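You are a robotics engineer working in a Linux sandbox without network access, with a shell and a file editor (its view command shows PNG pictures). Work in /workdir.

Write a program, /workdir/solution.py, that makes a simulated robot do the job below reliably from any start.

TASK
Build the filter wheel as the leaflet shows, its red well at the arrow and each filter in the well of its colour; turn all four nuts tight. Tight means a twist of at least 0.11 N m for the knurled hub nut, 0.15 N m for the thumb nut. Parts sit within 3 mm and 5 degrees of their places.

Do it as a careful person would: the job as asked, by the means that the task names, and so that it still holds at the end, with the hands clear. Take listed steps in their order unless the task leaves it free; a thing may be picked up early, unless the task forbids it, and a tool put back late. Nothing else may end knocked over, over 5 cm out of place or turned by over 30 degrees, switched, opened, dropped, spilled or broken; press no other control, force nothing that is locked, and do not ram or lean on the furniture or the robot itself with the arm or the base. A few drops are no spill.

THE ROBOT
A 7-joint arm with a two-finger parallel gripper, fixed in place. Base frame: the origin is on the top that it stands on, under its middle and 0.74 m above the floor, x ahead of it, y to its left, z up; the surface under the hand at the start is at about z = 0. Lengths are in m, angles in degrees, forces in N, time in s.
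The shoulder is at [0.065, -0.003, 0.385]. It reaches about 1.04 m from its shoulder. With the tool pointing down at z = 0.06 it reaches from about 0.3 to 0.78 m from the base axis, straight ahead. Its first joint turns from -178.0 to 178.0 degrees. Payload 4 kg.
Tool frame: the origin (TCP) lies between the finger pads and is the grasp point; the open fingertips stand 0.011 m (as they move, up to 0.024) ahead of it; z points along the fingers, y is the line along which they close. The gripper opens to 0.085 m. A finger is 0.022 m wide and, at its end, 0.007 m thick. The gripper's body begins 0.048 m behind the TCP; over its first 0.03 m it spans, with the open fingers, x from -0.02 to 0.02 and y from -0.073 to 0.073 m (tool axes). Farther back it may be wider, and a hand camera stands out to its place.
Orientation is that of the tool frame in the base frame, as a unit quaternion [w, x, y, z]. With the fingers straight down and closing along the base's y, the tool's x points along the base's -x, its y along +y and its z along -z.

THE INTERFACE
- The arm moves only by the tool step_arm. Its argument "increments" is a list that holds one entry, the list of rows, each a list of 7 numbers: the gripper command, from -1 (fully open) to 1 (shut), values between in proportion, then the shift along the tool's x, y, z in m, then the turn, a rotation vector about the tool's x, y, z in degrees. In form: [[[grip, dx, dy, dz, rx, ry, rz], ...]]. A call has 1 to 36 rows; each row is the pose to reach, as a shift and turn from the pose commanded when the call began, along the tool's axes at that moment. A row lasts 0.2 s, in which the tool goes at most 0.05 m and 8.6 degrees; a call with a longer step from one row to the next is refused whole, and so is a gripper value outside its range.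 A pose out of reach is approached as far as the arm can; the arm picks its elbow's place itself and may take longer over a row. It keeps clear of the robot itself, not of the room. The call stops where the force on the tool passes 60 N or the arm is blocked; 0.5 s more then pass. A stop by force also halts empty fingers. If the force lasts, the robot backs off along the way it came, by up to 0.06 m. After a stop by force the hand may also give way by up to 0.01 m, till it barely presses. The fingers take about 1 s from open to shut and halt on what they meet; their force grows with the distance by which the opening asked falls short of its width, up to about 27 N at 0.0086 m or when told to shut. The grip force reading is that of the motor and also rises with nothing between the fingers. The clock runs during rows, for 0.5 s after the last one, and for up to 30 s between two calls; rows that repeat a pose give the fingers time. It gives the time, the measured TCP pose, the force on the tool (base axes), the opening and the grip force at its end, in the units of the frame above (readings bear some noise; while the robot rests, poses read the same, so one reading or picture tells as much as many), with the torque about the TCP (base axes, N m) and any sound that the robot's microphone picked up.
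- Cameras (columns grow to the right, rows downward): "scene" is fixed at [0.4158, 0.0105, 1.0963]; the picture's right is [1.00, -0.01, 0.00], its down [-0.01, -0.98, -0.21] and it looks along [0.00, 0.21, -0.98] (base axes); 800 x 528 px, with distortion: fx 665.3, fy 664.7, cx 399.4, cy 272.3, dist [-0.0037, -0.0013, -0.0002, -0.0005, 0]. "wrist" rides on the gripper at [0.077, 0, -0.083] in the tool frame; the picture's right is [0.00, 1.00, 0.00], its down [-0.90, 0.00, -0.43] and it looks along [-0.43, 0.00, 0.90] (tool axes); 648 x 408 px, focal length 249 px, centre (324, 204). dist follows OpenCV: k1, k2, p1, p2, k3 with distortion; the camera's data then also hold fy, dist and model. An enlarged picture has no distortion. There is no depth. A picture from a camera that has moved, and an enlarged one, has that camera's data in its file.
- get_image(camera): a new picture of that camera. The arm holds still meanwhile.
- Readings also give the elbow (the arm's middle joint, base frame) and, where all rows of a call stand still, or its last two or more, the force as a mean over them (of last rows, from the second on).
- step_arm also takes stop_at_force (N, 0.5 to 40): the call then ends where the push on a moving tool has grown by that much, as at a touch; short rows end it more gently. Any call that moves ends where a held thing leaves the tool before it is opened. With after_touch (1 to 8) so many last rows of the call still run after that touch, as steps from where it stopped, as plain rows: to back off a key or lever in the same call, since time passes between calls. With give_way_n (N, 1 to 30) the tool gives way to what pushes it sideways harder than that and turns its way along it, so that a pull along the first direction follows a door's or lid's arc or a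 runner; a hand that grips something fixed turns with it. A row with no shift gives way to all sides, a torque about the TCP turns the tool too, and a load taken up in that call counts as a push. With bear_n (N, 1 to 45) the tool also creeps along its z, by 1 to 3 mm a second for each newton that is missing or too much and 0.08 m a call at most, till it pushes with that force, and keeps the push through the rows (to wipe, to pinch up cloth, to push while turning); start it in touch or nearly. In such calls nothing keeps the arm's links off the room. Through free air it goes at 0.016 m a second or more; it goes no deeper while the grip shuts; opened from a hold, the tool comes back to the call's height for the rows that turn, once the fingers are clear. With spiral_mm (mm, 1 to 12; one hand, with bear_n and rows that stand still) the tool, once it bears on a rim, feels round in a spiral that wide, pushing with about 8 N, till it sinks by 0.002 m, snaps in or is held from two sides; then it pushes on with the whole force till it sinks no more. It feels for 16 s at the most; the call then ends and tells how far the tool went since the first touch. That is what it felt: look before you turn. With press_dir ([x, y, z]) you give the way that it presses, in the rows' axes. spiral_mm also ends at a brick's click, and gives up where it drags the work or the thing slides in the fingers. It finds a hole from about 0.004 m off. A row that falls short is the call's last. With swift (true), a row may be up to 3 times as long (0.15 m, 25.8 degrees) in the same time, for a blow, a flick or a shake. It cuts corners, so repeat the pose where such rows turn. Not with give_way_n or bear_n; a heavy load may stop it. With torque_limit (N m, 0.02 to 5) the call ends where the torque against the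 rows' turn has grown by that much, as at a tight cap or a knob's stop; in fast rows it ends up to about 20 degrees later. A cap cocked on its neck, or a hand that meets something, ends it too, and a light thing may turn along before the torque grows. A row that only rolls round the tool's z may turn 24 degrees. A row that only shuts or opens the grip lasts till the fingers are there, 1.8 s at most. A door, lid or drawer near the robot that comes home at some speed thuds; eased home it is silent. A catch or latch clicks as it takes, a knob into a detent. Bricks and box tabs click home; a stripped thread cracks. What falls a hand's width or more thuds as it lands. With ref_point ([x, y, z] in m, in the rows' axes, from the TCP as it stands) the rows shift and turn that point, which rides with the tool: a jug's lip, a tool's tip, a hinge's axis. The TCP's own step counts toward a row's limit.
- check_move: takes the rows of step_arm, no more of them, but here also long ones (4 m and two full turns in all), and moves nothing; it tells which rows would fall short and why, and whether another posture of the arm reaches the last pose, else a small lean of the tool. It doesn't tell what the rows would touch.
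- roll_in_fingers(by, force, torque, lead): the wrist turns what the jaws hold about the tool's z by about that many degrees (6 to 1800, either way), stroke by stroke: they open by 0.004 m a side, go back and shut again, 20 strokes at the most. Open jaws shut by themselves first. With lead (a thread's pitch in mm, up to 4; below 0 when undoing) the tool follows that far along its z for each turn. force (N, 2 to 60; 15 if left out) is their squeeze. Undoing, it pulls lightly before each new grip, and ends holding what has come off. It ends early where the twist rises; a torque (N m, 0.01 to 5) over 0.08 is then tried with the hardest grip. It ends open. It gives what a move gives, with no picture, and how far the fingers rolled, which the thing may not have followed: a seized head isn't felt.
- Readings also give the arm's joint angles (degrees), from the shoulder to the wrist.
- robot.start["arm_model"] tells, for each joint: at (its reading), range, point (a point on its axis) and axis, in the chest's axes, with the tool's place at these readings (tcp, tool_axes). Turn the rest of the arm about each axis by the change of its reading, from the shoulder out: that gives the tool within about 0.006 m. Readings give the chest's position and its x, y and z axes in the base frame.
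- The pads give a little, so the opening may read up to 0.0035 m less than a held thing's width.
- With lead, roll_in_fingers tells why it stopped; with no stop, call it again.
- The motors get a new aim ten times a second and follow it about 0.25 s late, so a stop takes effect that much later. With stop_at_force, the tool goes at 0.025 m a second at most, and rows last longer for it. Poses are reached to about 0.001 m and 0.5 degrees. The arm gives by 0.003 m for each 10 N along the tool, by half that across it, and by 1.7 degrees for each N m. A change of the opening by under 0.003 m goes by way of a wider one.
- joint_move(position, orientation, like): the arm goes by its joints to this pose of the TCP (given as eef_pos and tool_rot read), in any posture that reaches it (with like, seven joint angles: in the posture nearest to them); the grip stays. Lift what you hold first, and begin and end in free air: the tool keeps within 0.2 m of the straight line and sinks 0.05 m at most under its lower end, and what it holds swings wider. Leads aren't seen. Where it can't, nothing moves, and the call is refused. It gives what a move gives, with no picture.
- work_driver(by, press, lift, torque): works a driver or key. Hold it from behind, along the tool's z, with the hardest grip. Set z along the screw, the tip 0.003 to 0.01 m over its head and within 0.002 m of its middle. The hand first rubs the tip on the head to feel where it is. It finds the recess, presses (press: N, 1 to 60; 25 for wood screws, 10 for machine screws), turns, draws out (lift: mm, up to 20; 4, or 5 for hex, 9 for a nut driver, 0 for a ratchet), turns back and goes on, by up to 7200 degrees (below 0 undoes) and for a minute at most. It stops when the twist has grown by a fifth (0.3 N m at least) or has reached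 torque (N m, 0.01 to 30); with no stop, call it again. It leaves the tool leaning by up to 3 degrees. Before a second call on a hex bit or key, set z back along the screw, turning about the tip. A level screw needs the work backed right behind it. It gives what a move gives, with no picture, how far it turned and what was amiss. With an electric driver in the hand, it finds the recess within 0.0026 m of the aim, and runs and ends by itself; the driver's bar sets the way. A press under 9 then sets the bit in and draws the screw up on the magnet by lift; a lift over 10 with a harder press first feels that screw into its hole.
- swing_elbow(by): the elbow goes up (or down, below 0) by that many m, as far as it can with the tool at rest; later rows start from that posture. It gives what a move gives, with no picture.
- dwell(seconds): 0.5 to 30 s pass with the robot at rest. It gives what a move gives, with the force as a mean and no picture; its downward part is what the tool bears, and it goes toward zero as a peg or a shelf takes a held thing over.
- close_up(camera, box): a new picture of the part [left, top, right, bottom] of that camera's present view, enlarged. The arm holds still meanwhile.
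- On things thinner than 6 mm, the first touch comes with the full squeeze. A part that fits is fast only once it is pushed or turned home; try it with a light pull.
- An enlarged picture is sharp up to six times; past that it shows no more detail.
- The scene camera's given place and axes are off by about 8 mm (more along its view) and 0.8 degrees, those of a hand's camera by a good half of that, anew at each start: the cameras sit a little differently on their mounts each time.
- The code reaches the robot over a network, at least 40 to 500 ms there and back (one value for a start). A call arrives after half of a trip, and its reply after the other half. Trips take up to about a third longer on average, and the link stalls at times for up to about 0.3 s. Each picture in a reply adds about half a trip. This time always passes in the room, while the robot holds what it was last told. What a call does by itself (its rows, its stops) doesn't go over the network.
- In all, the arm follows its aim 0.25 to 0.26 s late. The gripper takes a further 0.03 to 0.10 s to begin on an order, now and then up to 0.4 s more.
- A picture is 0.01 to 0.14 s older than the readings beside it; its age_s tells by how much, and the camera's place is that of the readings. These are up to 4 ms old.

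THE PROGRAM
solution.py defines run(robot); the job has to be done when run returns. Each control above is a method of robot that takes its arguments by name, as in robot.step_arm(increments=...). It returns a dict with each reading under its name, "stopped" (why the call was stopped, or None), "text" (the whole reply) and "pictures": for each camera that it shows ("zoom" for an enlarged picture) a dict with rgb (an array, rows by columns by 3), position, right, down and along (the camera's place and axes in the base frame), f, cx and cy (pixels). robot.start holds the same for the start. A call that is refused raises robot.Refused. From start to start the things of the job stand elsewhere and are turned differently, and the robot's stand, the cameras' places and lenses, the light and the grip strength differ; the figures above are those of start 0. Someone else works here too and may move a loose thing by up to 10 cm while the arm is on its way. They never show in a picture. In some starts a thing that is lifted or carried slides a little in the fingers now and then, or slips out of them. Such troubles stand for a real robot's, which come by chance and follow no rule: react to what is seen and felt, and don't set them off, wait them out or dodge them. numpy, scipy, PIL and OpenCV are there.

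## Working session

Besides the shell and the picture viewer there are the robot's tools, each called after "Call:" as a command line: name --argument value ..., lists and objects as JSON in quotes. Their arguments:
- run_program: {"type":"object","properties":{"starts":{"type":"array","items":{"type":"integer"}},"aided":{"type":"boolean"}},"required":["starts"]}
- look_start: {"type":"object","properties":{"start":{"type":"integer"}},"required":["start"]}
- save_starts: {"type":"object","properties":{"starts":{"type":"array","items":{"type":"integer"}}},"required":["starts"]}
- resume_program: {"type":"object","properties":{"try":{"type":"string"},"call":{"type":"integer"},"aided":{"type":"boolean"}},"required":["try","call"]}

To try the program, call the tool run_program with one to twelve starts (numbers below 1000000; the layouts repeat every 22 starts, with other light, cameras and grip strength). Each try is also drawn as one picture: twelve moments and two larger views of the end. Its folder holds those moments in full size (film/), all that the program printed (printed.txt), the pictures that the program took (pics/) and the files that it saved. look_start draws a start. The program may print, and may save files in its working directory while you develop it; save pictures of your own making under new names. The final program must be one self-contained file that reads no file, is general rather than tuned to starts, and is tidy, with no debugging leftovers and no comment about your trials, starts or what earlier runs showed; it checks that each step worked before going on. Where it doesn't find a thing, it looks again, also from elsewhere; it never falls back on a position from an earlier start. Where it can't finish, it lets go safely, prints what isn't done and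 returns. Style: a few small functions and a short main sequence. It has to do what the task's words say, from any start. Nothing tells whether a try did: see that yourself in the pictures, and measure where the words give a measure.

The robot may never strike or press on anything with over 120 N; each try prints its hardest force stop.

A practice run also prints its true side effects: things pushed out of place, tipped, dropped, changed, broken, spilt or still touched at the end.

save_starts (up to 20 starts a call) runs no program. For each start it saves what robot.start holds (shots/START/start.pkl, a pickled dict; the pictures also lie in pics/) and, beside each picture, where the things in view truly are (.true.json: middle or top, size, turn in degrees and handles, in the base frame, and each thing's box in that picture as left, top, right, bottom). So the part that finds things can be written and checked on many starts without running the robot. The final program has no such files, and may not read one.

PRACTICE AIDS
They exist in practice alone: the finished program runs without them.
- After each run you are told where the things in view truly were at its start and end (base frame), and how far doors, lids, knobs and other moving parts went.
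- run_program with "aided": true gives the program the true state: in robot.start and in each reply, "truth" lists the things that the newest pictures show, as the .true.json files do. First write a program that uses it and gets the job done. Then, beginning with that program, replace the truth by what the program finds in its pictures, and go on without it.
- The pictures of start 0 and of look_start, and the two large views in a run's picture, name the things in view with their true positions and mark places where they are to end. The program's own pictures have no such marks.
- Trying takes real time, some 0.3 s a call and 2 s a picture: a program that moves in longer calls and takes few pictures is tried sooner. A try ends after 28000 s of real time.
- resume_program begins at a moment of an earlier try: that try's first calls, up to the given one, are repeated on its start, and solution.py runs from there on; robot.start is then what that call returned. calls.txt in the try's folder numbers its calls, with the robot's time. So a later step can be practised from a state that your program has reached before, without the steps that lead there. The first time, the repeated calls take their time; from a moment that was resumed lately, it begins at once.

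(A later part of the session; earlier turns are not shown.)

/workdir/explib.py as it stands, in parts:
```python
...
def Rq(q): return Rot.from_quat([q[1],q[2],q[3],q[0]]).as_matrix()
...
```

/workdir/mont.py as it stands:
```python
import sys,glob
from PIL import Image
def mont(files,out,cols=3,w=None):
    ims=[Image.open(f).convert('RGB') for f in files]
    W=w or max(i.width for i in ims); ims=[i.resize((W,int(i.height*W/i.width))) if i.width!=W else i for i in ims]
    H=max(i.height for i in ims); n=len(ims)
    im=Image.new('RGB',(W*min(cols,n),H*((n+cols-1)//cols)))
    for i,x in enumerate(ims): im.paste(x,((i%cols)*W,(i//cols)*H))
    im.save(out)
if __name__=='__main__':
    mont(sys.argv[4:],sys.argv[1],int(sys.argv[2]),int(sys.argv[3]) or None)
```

View /workdir/v/a.png

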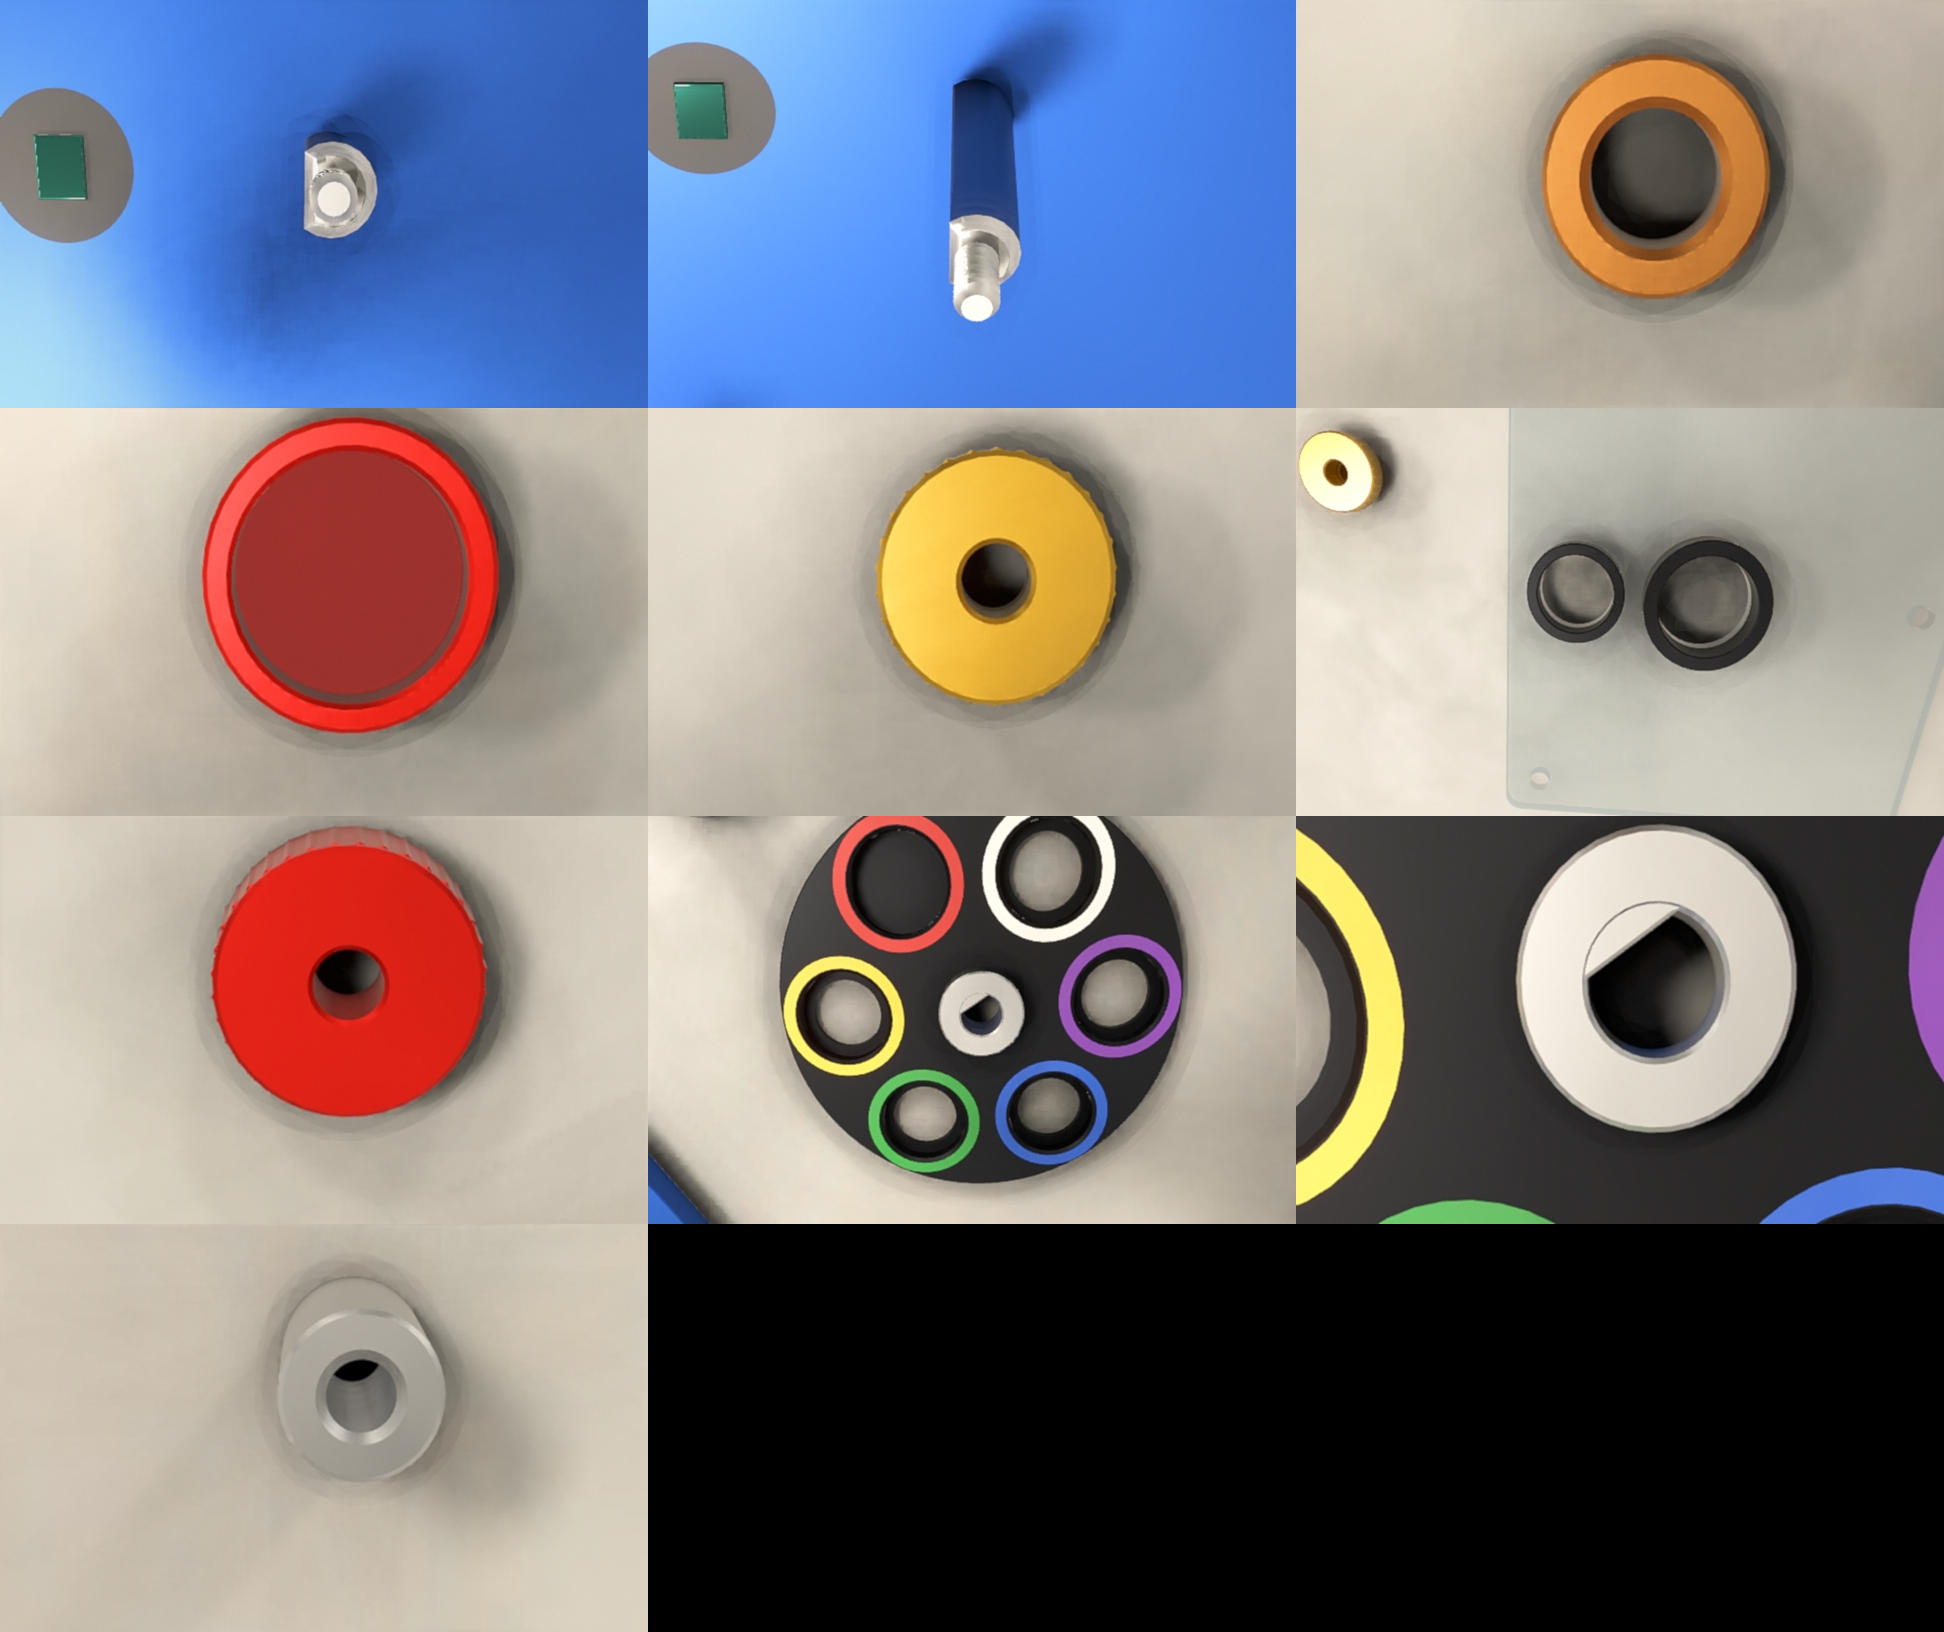

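```bash
cd /workdir; cat > t1.py <<'E'
import pickle,numpy as np
from explib import *
np.set_printoptions(precision=4,suppress=True,linewidth=200)
T=[];M=[]
for i in range(40):
    s=pickle.load(open(f'shots/{i}/start.pkl','rb'))
    c=s['pictures']['wrist'];R=Rq(s['tool_rot'])
    C=np.stack([c['right'],c['down'],c['along']],1)
    T.append(R.T@(c['position']-s['eef_pos']));M.append(R.T@C)
    if i<6: print(T[-1],M[-1].ravel(),c['f'],c['cx'],c['cy'],c['rgb'].shape,s['pictures']['scene']['rgb'].shape,s['pictures']['scene']['dist'])
print(np.mean(T,0),np.std(T,0));print(np.mean(M,0),np.std(M,0))
for i in (0,1,5):
    s=pickle.load(open(f'shots/{i}/start.pkl','rb'));m=s['arm_model'];print(m['at'],m['range'])
    P=np.array(m['point']+[m['tcp']]);print(np.linalg.norm(np.diff(P,axis=0),axis=1),np.linalg.norm(P[3]-P[1]),np.linalg.norm(P[5]-P[3]))
print([ (pickle.load(open(f'shots/{i}/start.pkl','rb'))['pictures']['scene']['dist'][:2]) for i in range(40)])
E
python3 t1.py; python3 mont.py v/a.png 3 0 runs/004_start0/pics/{003,012,018,021,024,030}_wrist.png
```

```text
[ 0.0765 -0.0007 -0.0831] [-0.0007 -0.9023 -0.4313  1.     -0.0009  0.0005 -0.0008 -0.4313  0.9023] 249.3 324.0 204.0 (408, 648, 3) (528, 800, 3) [-0.0037 -0.0013 -0.0002 -0.0005  0.    ]
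[ 0.0765  0.0011 -0.0833] [ 0.0006 -0.903  -0.4298  1.      0.001  -0.0003  0.0006 -0.4298  0.903 ] 249.3 324.0 204.0 (408, 648, 3) (528, 800, 3) [-0.0037 -0.0013 -0.0002 -0.0005  0.    ]
[ 0.0777 -0.0008 -0.0829] [ 0.0011 -0.9025 -0.4307  1.      0.0011  0.0003  0.0001 -0.4307  0.9025] 249.3 324.0 204.0 (408, 648, 3) (528, 800, 3) [-0.0037 -0.0013 -0.0002 -0.0005  0.    ]
[ 0.0779  0.0007 -0.0829] [ 0.     -0.9024 -0.431   1.      0.0001 -0.0003  0.0003 -0.431   0.9024] 249.3 324.0 204.0 (408, 648, 3) (528, 800, 3) [-0.0037 -0.0013 -0.0002 -0.0005  0.    ]
[ 0.0775 -0.001  -0.0832] [-0.0006 -0.9028 -0.43    1.     -0.0006 -0.0003  0.     -0.43    0.9028] 249.3 324.0 204.0 (408, 648, 3) (528, 800, 3) [-0.0037 -0.0013 -0.0002 -0.0005  0.    ]
[ 0.0779 -0.0011 -0.0828] [ 0.0012 -0.9016 -0.4324  1.      0.0012  0.0004  0.0001 -0.4324  0.9016] 249.3 324.0 204.0 (408, 648, 3) (528, 800, 3) [-0.0037 -0.0013 -0.0002 -0.0005  0.    ]
[ 0.0769 -0.     -0.083 ] [0.0008 0.0007 0.0004]
[[ 0.     -0.9027 -0.4304]
 [ 1.     -0.0001  0.0002]
 [-0.0002 -0.4304  0.9027]] [[0.0011 0.0004 0.0009]
 [0.     0.0011 0.0008]
 [0.0007 0.0009 0.0004]]
[62.24, 36.16, -6.39, 84.76, 4.38, 59.32, 110.34] [[-175.0, 175.0], [-126.0, 126.0], [-175.0, 175.0], [2.0, 145.0], [-175.0, 175.0], [-117.0, 117.0], [-175.0, 175.0]]
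[0.1284 0.2105 0.2105 0.2086 0.1059 0.1674 0.1421] 0.4207826160857884 0.3144519041125367
[6.02, 41.53, 42.68, 82.69, -29.3, 67.12, -139.11] [[-175.0, 175.0], [-126.0, 126.0], [-175.0, 175.0], [2.0, 145.0], [-175.0, 175.0], [-117.0, 117.0], [-175.0, 175.0]]
[0.1284 0.2104 0.2106 0.2085 0.1059 0.1675 0.142 ] 0.4208276250437939 0.31440499359902035
[-13.96, 26.49, -43.47, 112.88, 23.73, 49.72, 137.76] [[-175.0, 175.0], [-126.0, 126.0], [-175.0, 175.0], [2.0, 145.0], [-175.0, 175.0], [-117.0, 117.0], [-175.0, 175.0]]
[0.1284 0.2105 0.2105 0.2084 0.106  0.1674 0.1421] 0.42083532408770064 0.31442064181602325
[array([-0.0037, -0.0013]), array([-0.0037, -0.0013]), array([-0.0037, -0.0013]), array([-0.0037, -0.0013]), array([-0.0037, -0.0013]), array([-0.0037, -0.0013]), array([-0.0037, -0.0013]), array([-0.0037, -0.0013]), array([-0.0037, -0.0013]), array([-0.0037, -0.0013]), array([-0.0037, -0.0013]), array([-0.0037, -0.0013]), array([-0.0037, -0.0013]), array([-0.0037, -0.0013]), array([-0.0037, -0.0013]), array([-0.0037, -0.0013]), array([-0.0037, -0.0013]), array([-0.0037, -0.0013]), array([-0.0037, -0.0013]), array([-0.0037, -0.0013]), array([-0.0037, -0.0013]), array([-0.0037, -0.0013]), array([-0.0037, -0.0013]), array([-0.0037, -0.0013]), array([-0.0037, -0.0013]), array([-0.0037, -0.0013]), array([-0.0037, -0.0013]), array([-0.0037, -0.0013]), array([-0.0037, -0.0013]), array([-0.0037, -0.0013]), array([-0.0037, -0.0013]), array([-0.0037, -0.0013]), array([-0.0037, -0.0013]), array([-0.0037, -0.0013]), array([-0.0037, -0.0013]), array([-0.0037, -0.0013]), array([-0.0037, -0.0013]), array([-0.0037, -0.0013]), array([-0.0037, -0.0013]), array([-0.0037, -0.0013])]Traceback (most recent call last):
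  File "/workdir/mont.py", line 11, in <module>
    mont(sys.argv[4:],sys.argv[1],int(sys.argv[2]),int(sys.argv[3]) or None)
    ~~~~^^^^^^^^^^^^^^^^^^^^^^^^^^^^^^^^^^^^^^^^^^^^^^^^^^^^^^^^^^^^^^^^^^^^
  File "/workdir/mont.py", line 4, in mont
    ims=[Image.open(f).convert('RGB') for f in files]
         ~~~~~~~~~~^^^
    fp = builtins.open(filename, "rb")
FileNotFoundError: [Errno 2] No such file or directory: 'runs/004_start0/pics/012_wrist.png'
```

View /workdir/v/a.png

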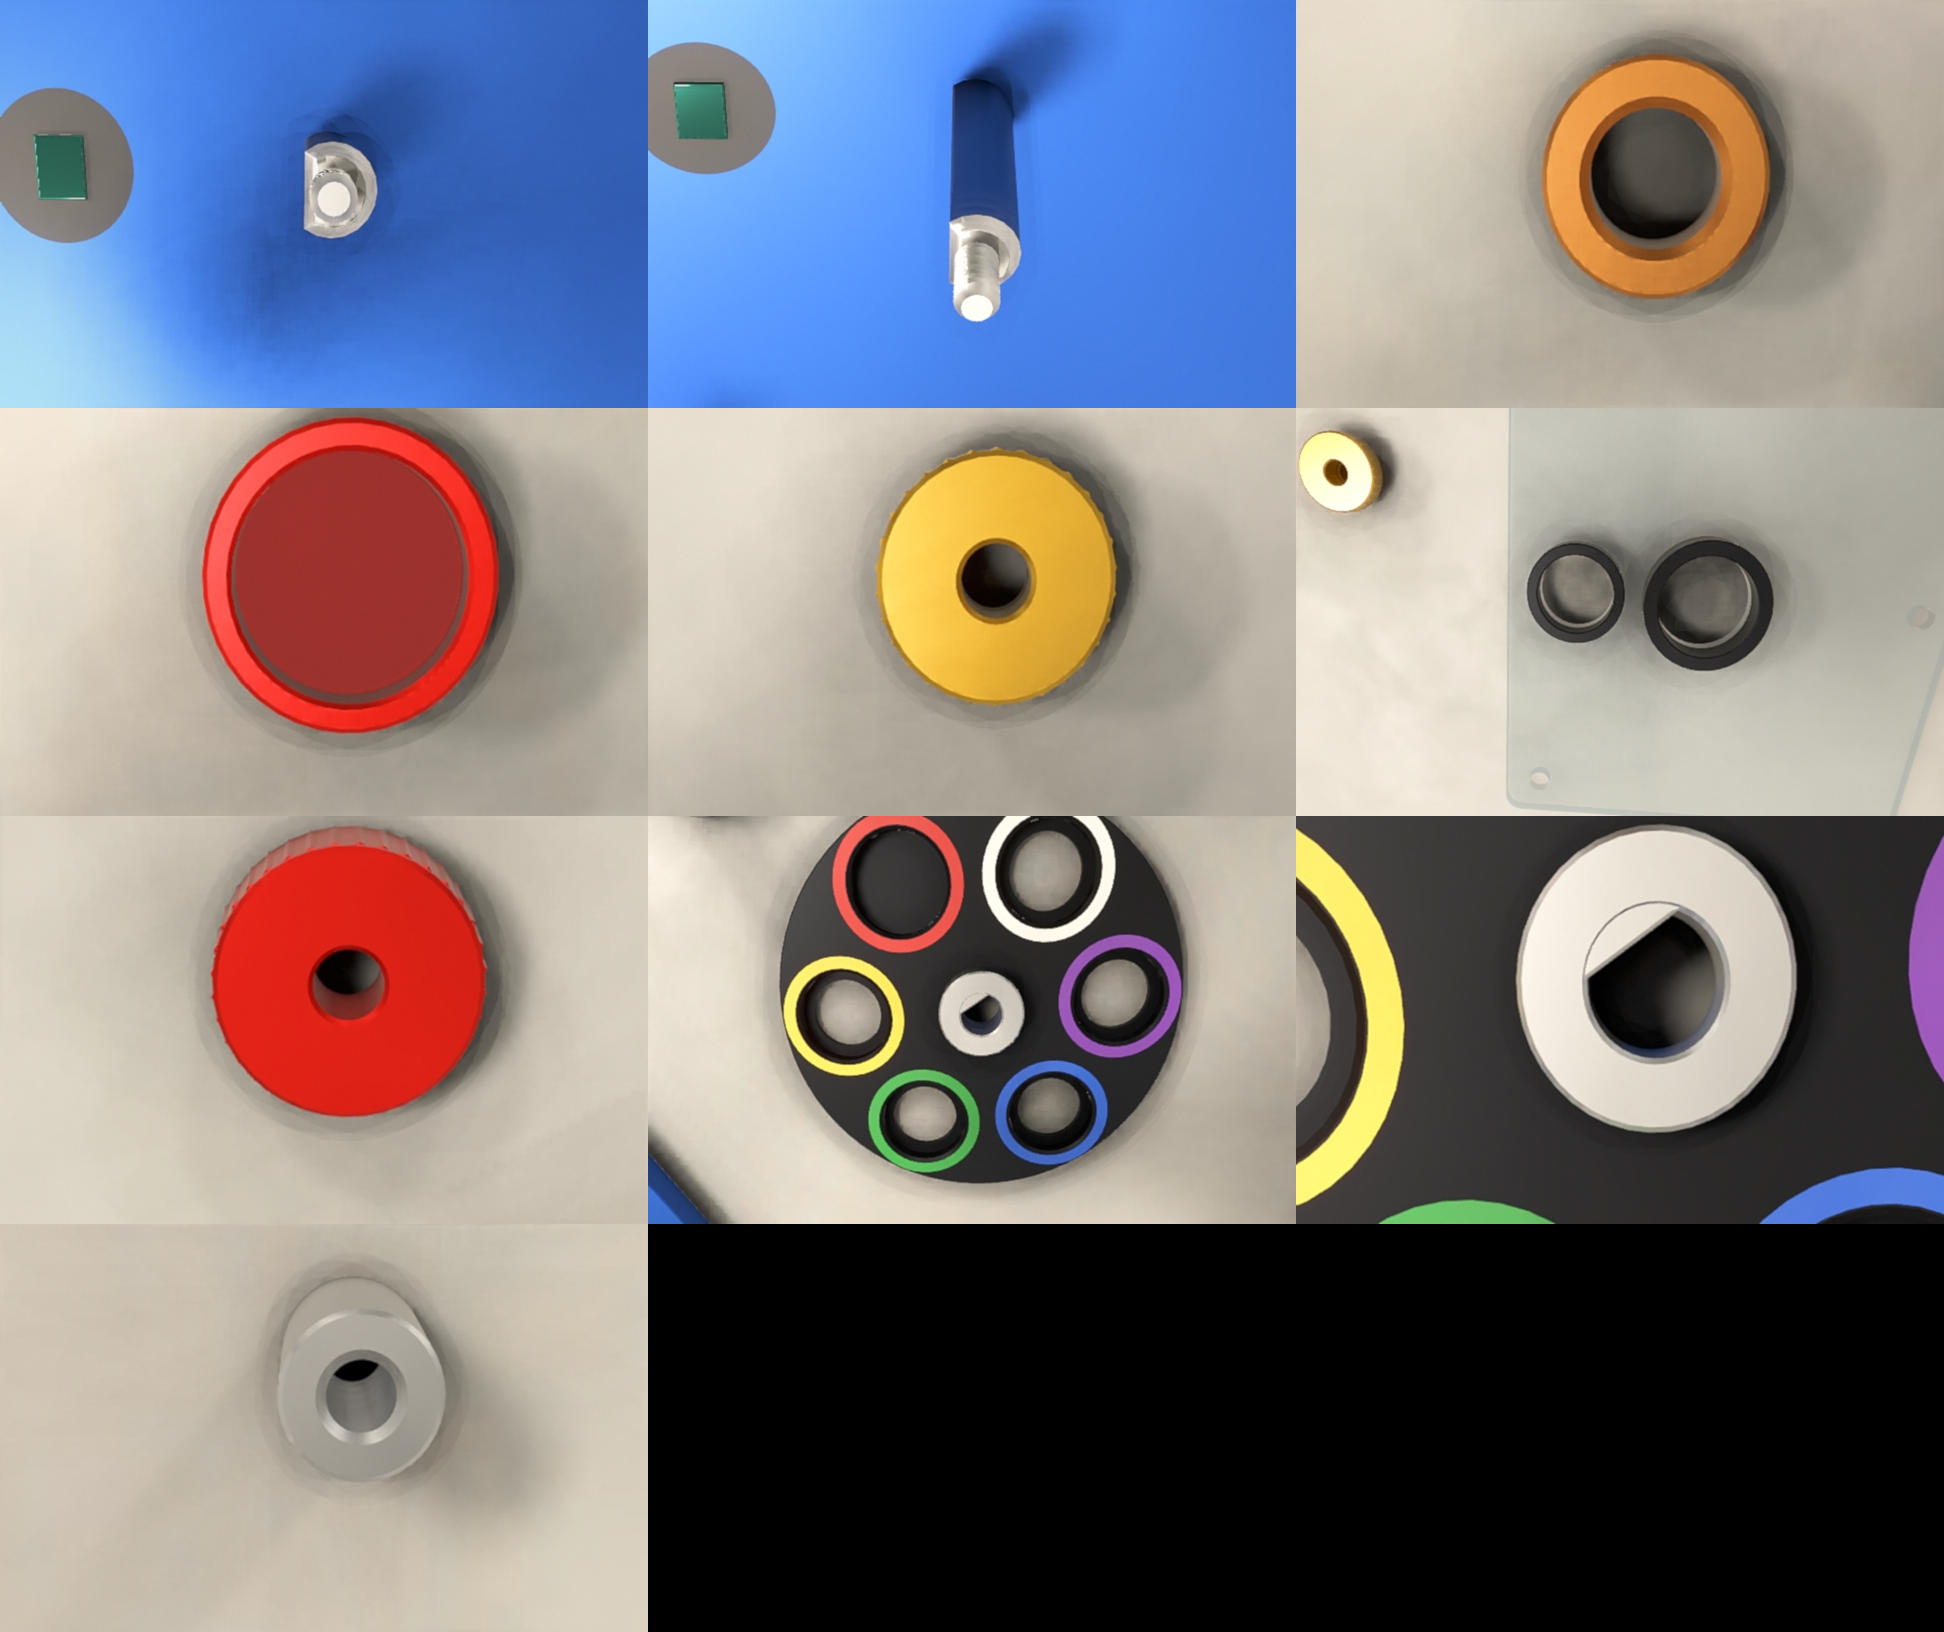

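View /workdir/runs/004_start0/film.png

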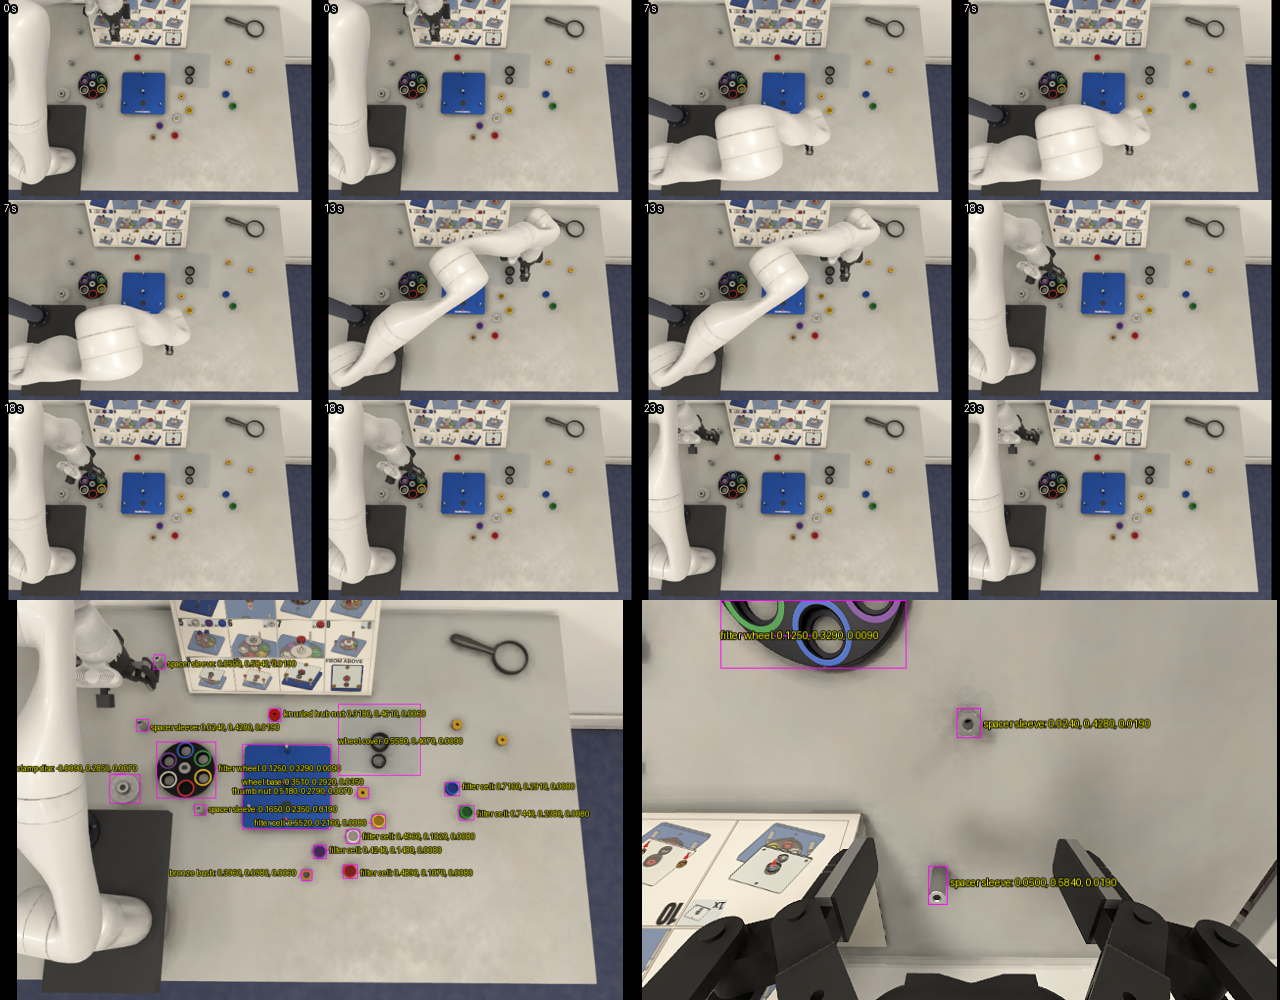

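```bash
cd /workdir; cat > explib.py <<'E'
import numpy as np, time, os, pickle
from scipy.spatial.transform import Rotation as Rot
AX=np.array([0.06,0])
def Rq(q): return Rot.from_quat([q[1],q[2],q[3],q[0]]).as_matrix()
def wrap(a): return (a+180)%360-180
def Rz(a): return Rot.from_euler('z',a,degrees=True).as_matrix()
def ori(psi,tilt=0):
    c,s=np.cos(np.radians(tilt)),np.sin(np.radians(tilt))
    return Rz(psi)@np.array([[c,0,s],[0,-1,0],[s,0,-c]])
def az(p): return np.degrees(np.arctan2(p[1]-AX[1],p[0]-AX[0]))
class Arm:
    def __init__(s,robot):
        s.r=robot; s.last=robot.start; s.p=np.array(robot.start['eef_pos']); s.R=Rq(robot.start['tool_rot']); s.g=-1.
        s.tilt=np.degrees(np.arcsin(s.R[2,0])); h=np.degrees(np.arctan2(s.R[1,0],s.R[0,0]))
        s.psi=az(s.p)+wrap(h-az(s.p))
    def send(s,poses,**kw):
        r=None
        while poses:
            part,poses=poses[:36],poses[36:]
            rows=[[s.g,*(s.R.T@(p-s.p)),*Rot.from_matrix(s.R.T@R).as_rotvec(degrees=True)] for p,R in part]
            r=s.r.step_arm(increments=[[[float(x) for x in q] for q in rows]],**kw); s.last=r
            if r['stopped']:
                print('STOP',r['stopped']); s.p=np.array(r['eef_pos']); s.R=Rq(r['tool_rot']); break
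            s.p,s.R=part[-1]
        return r
    def go(s,p,psi=None,tilt=None,g=None,step=0.04,hold=0,**kw):
        p=np.array(p,float); psi=s.psi if psi is None else psi; tilt=s.tilt if tilt is None else tilt
        if g is not None: s.g=g
        n=int(max(1,np.ceil(np.linalg.norm(p-s.p)/step),np.ceil(np.hypot(psi-s.psi,tilt-s.tilt)/8)))
        poses=[(s.p+(p-s.p)*k/n,ori(s.psi+(psi-s.psi)*k/n,s.tilt+(tilt-s.tilt)*k/n)) for k in range(1,n+1)]
        poses+=[poses[-1]]*hold
        s.psi,s.tilt=psi,tilt
        out=None
        for i in range(0,len(poses),20):
            out=s.send(poses[i:i+20],**kw)
            if out['stopped']: break
        return out
    def cam(s):
        R=Rq(s.last['tool_rot']); p=np.array(s.last['eef_pos'])
        return dict(position=p+R@[0.077,0,-0.083],right=R@[0,1,0],down=R@[-.9027,0,-.4304],along=R@[-.4304,0,.9027],f=249.3,cx=324,cy=204)
    def view(s,P,psi,tilt,lean,dist):
        "camera ray to P leans from the vertical by lean (toward the heading), at dist"
        R=ori(psi,tilt); ray=Rz(psi)@[np.sin(np.radians(lean)),0,-np.cos(np.radians(lean))]
        return s.go(np.array(P)-ray*dist-R@[0.077,0,-0.083],psi,tilt,hold=1)
    def shot(s,P,half,tag):
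        c=s.cam(); u,v=proj(c,P); h=max(34,half*c['f']/((np.array(P)-c['position'])@c['along']))
        w=h*648/408
        if w>324: h,w=204,324
        u=np.clip(u,w,648-w); v=np.clip(v,h,408-h)
        r=s.r.close_up(camera='wrist',box=[int(round(x)) for x in (u-w,v-h,u+w,v+h)])
        z=r['pictures']['zoom']; z['tag']=tag; z['eef']=s.last['eef_pos']; z['rot']=s.last['tool_rot']; z['cmd']=(s.p,s.R); z['J']=s.last['joint angles']
        s.shots=getattr(s,'shots',[])+[z]; pickle.dump(s.shots,open('shots.pkl','wb'))
        return z
def proj(c,P):
    d=np.array(P)-c['position']; z=d@c['along']
    return np.stack([c['cx']+c['f']*(d@c['right'])/z,c['cy']+c['f']*(d@c['down'])/z],-1)
E
cat > body.py <<'E'
def run(robot):
    a=Arm(robot)
    a.go([0.33,0.30,0.25])
    B=np.array([0.351,0.292,0.0]); A=az(B)
    posts=[B+[0,0,0.069],B+[0,0.073,0.065],B+[-0.073,-0.053,0.065],B+[0.073,-0.053,0.065]]
    for psi,tilt,lean,dist in [(150,0,-20,0.22),(90,20,-10,0.24),(30,0,-15,0.2),(0,35,10,0.24),(-30,-15,-40,0.24),(-90,0,-15,0.22),(-150,0,-25,0.25)]:
        r=a.view(B+[0,0,0.04],A+psi,tilt,lean,dist); print(r['text'],a.p)
        a.shot(B+[0,0,0.03],0.10,'base')
        for i,p in enumerate(posts): a.shot(p-[0,0,0.008],0.02,f'post{i}')
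        a.shot(B+[0,-0.06,0.012],0.03,'sensor')
    for name,P,h in [('bush',[0.396,0.098,0.006],0.02),('cell',[0.489,0.107,0.008],0.02),('white',[0.496,0.182,0.008],0.02),('thumb',[0.518,0.279,0.007],0.02),('cover',[0.558,0.39,0.01],0.05),('hubnut',[0.318,0.461,0.006],0.02),('wheel',[0.125,0.329,0.009],0.07),('spacer',[0.024,0.428,0.02],0.028),('disc',[-0.009,0.285,0.007],0.04)]:
        a.go([a.p[0],a.p[1],0.2],tilt=0)
        A=az(P)
        for psi,tilt,lean,dist in ([(0,0,0,0.19),(0,0,-30,0.19),(0,0,-50,0.22)] if name not in('hubnut','cover') else [(-90,0,0,0.19),(-90,0,-30,0.19),(-90,0,-50,0.24)]):
            r=a.view(P,A+psi,tilt,lean,dist); print(name,r['eef_pos'],a.p,r['joint angles'])
            a.shot(P,h,name)
            if name=='cover': a.shot(P,0.12,'coverall')
            if name=='wheel': a.shot(P,0.02,'hub');a.shot(np.array(P)+[0.04,0.022,0],0.02,'well')
E
cat explib.py body.py > solution.py
```

```text
(no output)
```

Call:
run_program --starts '[0]'

```text
start 0: the program ran to its end; ended at 99 s after 122 calls; force stops 0; side effects: none; picture: runs/005_start0/film.png
truly, at the start (base frame, m): wheel base middle [0.351, 0.292, 0.035], turned 0.0 degrees; bronze bush middle [0.396, 0.098, 0.006], turned 77.0 degrees; filter wheel middle [0.125, 0.329, 0.009], turned 4.0 degrees; filter cell middle [0.489, 0.107, 0.008], turned 105.0 degrees; filter cell middle [0.552, 0.216, 0.008], turned -50.0 degrees; filter cell middle [0.744, 0.238, 0.008], turned 36.0 degrees; filter cell middle [0.716, 0.291, 0.008], turned -67.0 degrees; filter cell middle [0.424, 0.148, 0.008], turned 88.0 degrees; filter cell middle [0.496, 0.182, 0.008], turned 69.0 degrees; clamp disc middle [-0.009, 0.285, 0.007], turned -31.0 degrees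; spacer sleeve middle [0.05, 0.584, 0.019], turned -62.0 degrees; spacer sleeve middle [0.165, 0.235, 0.019], turned -149.0 degrees; spacer sleeve middle [0.024, 0.428, 0.019], turned 128.0 degrees; wheel cover middle [0.558, 0.407, 0.009], turned -4.0 degrees; knurled hub nut middle [0.318, 0.461, 0.006], turned -104.0 degrees; thumb nut middle [0.518, 0.279, 0.007], turned 18.0 degrees
truly, at the end (base frame, m): wheel base middle [0.365, 0.283, 0.035], turned -7.0 degrees; bronze bush middle [0.396, 0.098, 0.006], turned 77.0 degrees; filter wheel middle [0.125, 0.329, 0.009], turned 4.0 degrees; filter cell middle [0.489, 0.107, 0.008], turned 105.0 degrees; filter cell middle [0.552, 0.216, 0.008], turned -50.0 degrees; filter cell middle [0.744, 0.238, 0.008], turned 36.0 degrees; filter cell middle [0.716, 0.291, 0.008], turned -67.0 degrees; filter cell middle [0.424, 0.148, 0.008], turned 88.0 degrees; filter cell middle [0.496, 0.182, 0.008], turned 69.0 degrees; clamp disc middle [-0.009, 0.285, 0.007], turned -31.0 degrees; spacer sleeve middle [0.05, 0.584, 0.019], turned -62.0 degrees; spacer sleeve middle [0.165, 0.235, 0.019], turned -149.0 degrees; spacer sleeve middle [0.024, 0.428, 0.019], turned 128.0 degrees; wheel cover middle [0.567, 0.412, 0.009], turned -4.0 degrees; knurled hub nut middle [0.318, 0.461, 0.006], turned -104.0 degrees; thumb nut middle [0.518, 0.279, 0.007], turned 18.0 degrees
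, 0.1548, 0.0503] [0.57780909 0.12915052 0.06641327] [-4.0, 74.5, -52.1, 72.1, -120.1, -70.3, 146.6]
white [0.4416, 0.1654, 0.111] [0.42494238 0.15233833 0.115     ] [-7.4, 61.5, -57.6, 103.0, -120.3, -63.4, 133.3]
white [0.5217, 0.2097, 0.0731] [0.51261087 0.1889339  0.08954483] [-0.4, 70.5, -54.9, 83.0, -120.1, -68.7, 142.3]
white [0.5811, 0.2416, 0.0406] [0.58046608 0.21725878 0.06641327] [5.4, 78.0, -53.9, 64.9, -120.1, -73.1, 150.8]
thumb [0.4559, 0.2554, 0.0977] [0.45224058 0.23894131 0.114     ] [4.1, 67.3, -58.4, 90.7, -120.4, -68.7, 139.2]
thumb [0.5246, 0.3112, 0.0583] [0.53337233 0.28836437 0.08854483] [12.0, 76.3, -56.4, 68.7, -120.1, -73.9, 149.1]
thumb [0.5789, 0.3543, 0.0287] [0.59616812 0.3266177  0.06541327] [19.7, 84.4, -56.2, 45.4, -120.5, -79.7, 160.8]
cover [0.4861, 0.4701, 0.0704] [0.51052457 0.45062247 0.117     ] [34.9, 78.8, -47.7, 43.6, -132.2, -80.1, 68.6]
cover [0.5501, 0.401, 0.047] [0.56909815 0.37582851 0.09154483] [26.7, 80.6, -47.5, 44.3, -130.2, -78.2, 75.8]
cover [0.6136, 0.339, 0.0402] [0.62388027 0.30587596 0.08126903] [21.3, 83.0, -47.5, 37.9, -129.0, -80.2, 85.6]
hubnut [0.2234, 0.483, 0.0905] [0.2508071 0.4986047 0.113    ] [44.1, 67.2, -51.6, 81.8, -131.0, -64.4, 53.4]
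hubnut [0.3102, 0.4442, 0.0597] [0.33370743 0.45220929 0.08754483] [35.0, 70.2, -50.1, 81.3, -127.9, -63.2, 62.0]
hubnut [0.3896, 0.4123, 0.0474] [0.41124164 0.40881704 0.07726903] [28.1, 72.6, -49.6, 76.4, -126.8, -65.3, 71.5]
wheel [0.1177, 0.2249, 0.1366] [0.11007572 0.25346017 0.116     ] [24.8, 61.5, -76.2, 136.3, -111.9, -59.3, 117.0]
wheel [0.1193, 0.3178, 0.0972] [0.12848879 0.34665866 0.09054483] [33.8, 69.1, -70.1, 120.7, -109.5, -62.4, 122.5]
wheel [0.1225, 0.3882, 0.0646] [0.14274047 0.41879407 0.06741327] [39.7, 74.8, -67.3, 107.4, -108.9, -64.8, 128.7]
spacer [0.0248, 0.3144, 0.1438] [0.03045385 0.35127095 0.127     ] [45.8, 65.0, -77.4, 122.5, -114.9, -64.1, 123.8]
spacer [0.0019, 0.4033, 0.1084] [0.02249131 0.44593666 0.10154483] [54.6, 71.3, -71.9, 106.0, -113.6, -66.6, 130.9]
spacer [-0.0167, 0.4721, 0.0802] [0.01632832 0.51920771 0.07841327] [61.1, 76.9, -70.1, 91.5, -112.8, -69.7, 137.4]
disc [0.0202, 0.2265, 0.1571] [0.00911865 0.21016208 0.114     ] [43.4, 60.6, -82.2, 137.7, -114.1, -59.4, 118.1]
disc [-0.0149, 0.3117, 0.1254] [-0.01323553  0.30249458  0.08854483] [53.3, 67.2, -75.3, 122.9, -111.4, -62.3, 122.9]
disc [-0.0431, 0.3807, 0.0943] [-0.03053762  0.37395972  0.06541327] [60.4, 72.3, -71.0, 109.5, -110.6, -64.0, 128.7]
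```

```bash
cd /workdir; grep -v -e chest -e ft_t -e grip_f -e width runs/005_start0/printed.txt | head -70 | cut -c1-400; grep -o '\]\] \[.*' runs/005_start0/printed.txt
```

```text
t: 3.0
eef_pos: [0.3528, 0.2916, 0.1642]
tool_rot: [0.001, -0.134, 0.991, 0.001]
contact_force: [-0.2, 0.6, -0.3]
joint angles: [37.8, 34.7, -9.8, 111.4, 9.7, 34.6, 141.5]
elbow: [0.2509, 0.1407, 0.7313]
joints allow a turn about the tool's z of: [360.0, -90.0]
t: 6.6
eef_pos: [0.3534, 0.2899, 0.1721]
tool_rot: [-0.161, 0.376, 0.91, 0.067]
contact_force: [-0.8, 0.3, -1.0]
joint angles: [24.5, 36.9, -8.0, 109.2, -22.4, 41.4, 121.8]
elbow: [0.2944, 0.0988, 0.7208]
joints allow a turn about the tool's z of: [340.0, -140.0]
t: 10.0
eef_pos: [0.3451, 0.267, 0.1502]
tool_rot: [-0.001, 0.793, 0.609, 0.001]
contact_force: [0.6, 0.4, -0.5]
joint angles: [60.1, 35.4, 24.2, 117.4, -26.5, 32.3, 57.8]
elbow: [0.1872, 0.2122, 0.7221]
joints allow a turn about the tool's z of: [270.0, -210.0]
t: 14.1
eef_pos: [0.3193, 0.2556, 0.1604]
tool_rot: [-0.101, 0.872, 0.433, 0.205]
contact_force: [0.5, 0.1, 0.2]
joint angles: [-5.2, 55.0, -69.9, 145.2, -62.8, -50.6, 79.5]
elbow: [0.3999, -0.0411, 0.629]
out of reach, approached as far as the arm can: row 5 (row 5: joint 4 at its end (1 is at the shoulder); short by 0.004 m and 4.0 degrees)
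joints allow a turn about the tool's z of: [270.0, -100.0]
t: 17.8
eef_pos: [0.4078, 0.3234, 0.144]
tool_rot: [0.076, 0.961, 0.186, -0.188]
contact_force: [-0.3, 0.2, -0.6]
joint angles: [15.7, 71.3, -61.2, 70.7, -134.5, -88.5, 128.2]
elbow: [0.4455, 0.0974, 0.5222]
joints allow a turn about the tool's z of: [330.0, -60.0]
t: 21.4
eef_pos: [0.3391, 0.3127, 0.1591]
tool_rot: [0.072, 0.945, -0.318, -0.023]
contact_force: [-0.5, -0.5, -0.9]
joint angles: [19.1, 51.0, -49.2, 100.3, -137.8, -59.5, 56.6]
elbow: [0.3675, 0.1003, 0.6522]
joints allow a turn about the tool's z of: [260.0, -140.0]
t: 25.1
eef_pos: [0.352, 0.2747, 0.1755]
tool_rot: [-0.076, -0.657, 0.75, -0.014]
contact_force: [0.4, -0.3, -0.4]
joint angles: [21.3, 41.8, -35.0, 103.6, -151.4, -53.4, 11.8]
elbow: [0.3226, 0.0953, 0.7006]
joints allow a turn about the tool's z of: [210.0, -200.0]
bush [0.3489, 0.0767, 0.1274] [0.32208 0.07644 0.113  ] [-19.3, 52.4, -58.8, 125.9, -116.7, -53.7, 120.4]
bush [0.4341, 0.1129, 0.0898] [0.41328    0.10304    0.08754483] [-13.0, 61.3, -54.5, 108.8, -116.6, -58.5, 127.9]
bush [0.4997, 0.1386, 0.0585] [0.48386859 0.12362834 0.06441327] [-8.6, 68.2, -52.4, 94.3, -116.9, -62.2, 135.1]
cell [0.437, 0.1013, 0.1201] [0.41428879 0.08836574 0.115     ] [-15.5, 57.7, -56.5, 108.7, -120.4, -60.6, 129.6]
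cell [0.5239, 0.133, 0.0831] [0.50646496 0.11135606 0.08954483] [-9.2, 66.9, -53.5, 89.5, -120.2, -65.9, 138.3]
cell [0.5909, 0.1548, 0.0503] [0.57780909 0.12915052 0.06641327] [-4.0, 74.5, -52.1, 72.1, -120.1, -70.3, 146.6]
white [0.4416, 0.1654, 0.111] [0.42494238 0.15233833 0.115     ] [-7.4, 61.5, -57.6, 103.0, -120.3, -63.4, 133.3]
white [0.5217, 0.2097, 0.0731] [0.51261087 0.1889339  0.08954483] [-0.4, 70.5, -54.9, 83.0, -120.1, -68.7, 142.3]
white [0.5811, 0.2416, 0.0406] [0.58046608 0.21725878 0.06641327] [5.4, 78.0, -53.9, 64.9, -120.1, -73.1, 150.8]
thumb [0.4559, 0.2554, 0.0977] [0.45224058 0.23894131 0.114     ] [4.1, 67.3, -58.4, 90.7, -120.4, -68.7, 139.2]
thumb [0.5246, 0.3112, 0.0583] [0.53337233 0.28836437 0.08854483] [12.0, 76.3, -56.4, 68.7, -120.1, -73.9, 149.1]
thumb [0.5789, 0.3543, 0.0287] [0.59616812 0.3266177  0.06541327] [19.7, 84.4, -56.2, 45.4, -120.5, -79.7, 160.8]
cover [0.4861, 0.4701, 0.0704] [0.51052457 0.45062247 0.117     ] [34.9, 78.8, -47.7, 43.6, -132.2, -80.1, 68.6]
cover [0.5501, 0.401, 0.047] [0.56909815 0.37582851 0.09154483] [26.7, 80.6, -47.5, 44.3, -130.2, -78.2, 75.8]
cover [0.6136, 0.339, 0.0402] [0.62388027 0.30587596 0.08126903] [21.3, 83.0, -47.5, 37.9, -129.0, -80.2, 85.6]
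hubnut [0.2234, 0.483, 0.0905] [0.2508071 0.4986047 0.113    ] [44.1, 67.2, -51.6, 81.8, -131.0, -64.4, 53.4]
hubnut [0.3102, 0.4442, 0.0597] [0.33370743 0.45220929 0.08754483] [35.0, 70.2, -50.1, 81.3, -127.9, -63.2, 62.0]
hubnut [0.3896, 0.4123, 0.0474] [0.41124164 0.40881704 0.07726903] [28.1, 72.6, -49.6, 76.4, -126.8, -65.3, 71.5]
wheel [0.1177, 0.2249, 0.1366] [0.11007572 0.25346017 0.116     ] [24.8, 61.5, -76.2, 136.3, -111.9, -59.3, 117.0]
wheel [0.1193, 0.3178, 0.0972] [0.12848879 0.34665866 0.09054483] [33.8, 69.1, -70.1, 120.7, -109.5, -62.4, 122.5]
]] [0.35269497 0.29245728 0.16373238]
]] [0.35262424 0.29038132 0.17202382]
]] [0.34451021 0.26761254 0.15018517]
]] [0.31066286 0.25152425 0.16419886]
]] [0.40739444 0.30721457 0.16360789]
]] [0.33679126 0.30616008 0.16950368]
]] [0.34363114 0.26430913 0.18357695]
```

```bash
cd /workdir; cat > t2.py <<'E'
import pickle,numpy as np,sys
from PIL import Image
S=pickle.load(open(sys.argv[1],'rb'))
tags=sys.argv[4].split(',')
sel=[s for t in tags for s in S if s['tag']==t]
cols=int(sys.argv[2]);W=int(sys.argv[3]);H=W*408//648
im=Image.new('RGB',(W*cols,H*((len(sel)+cols-1)//cols)))
for i,s in enumerate(sel): im.paste(Image.fromarray(s['rgb']).resize((W,H),Image.LANCZOS),((i%cols)*W,(i//cols)*H))
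im.save('v/a.png')
E
python3 t2.py runs/005_start0/shots.pkl 4 400 base,post0,post1,post2 
```

```text
(no output)
```

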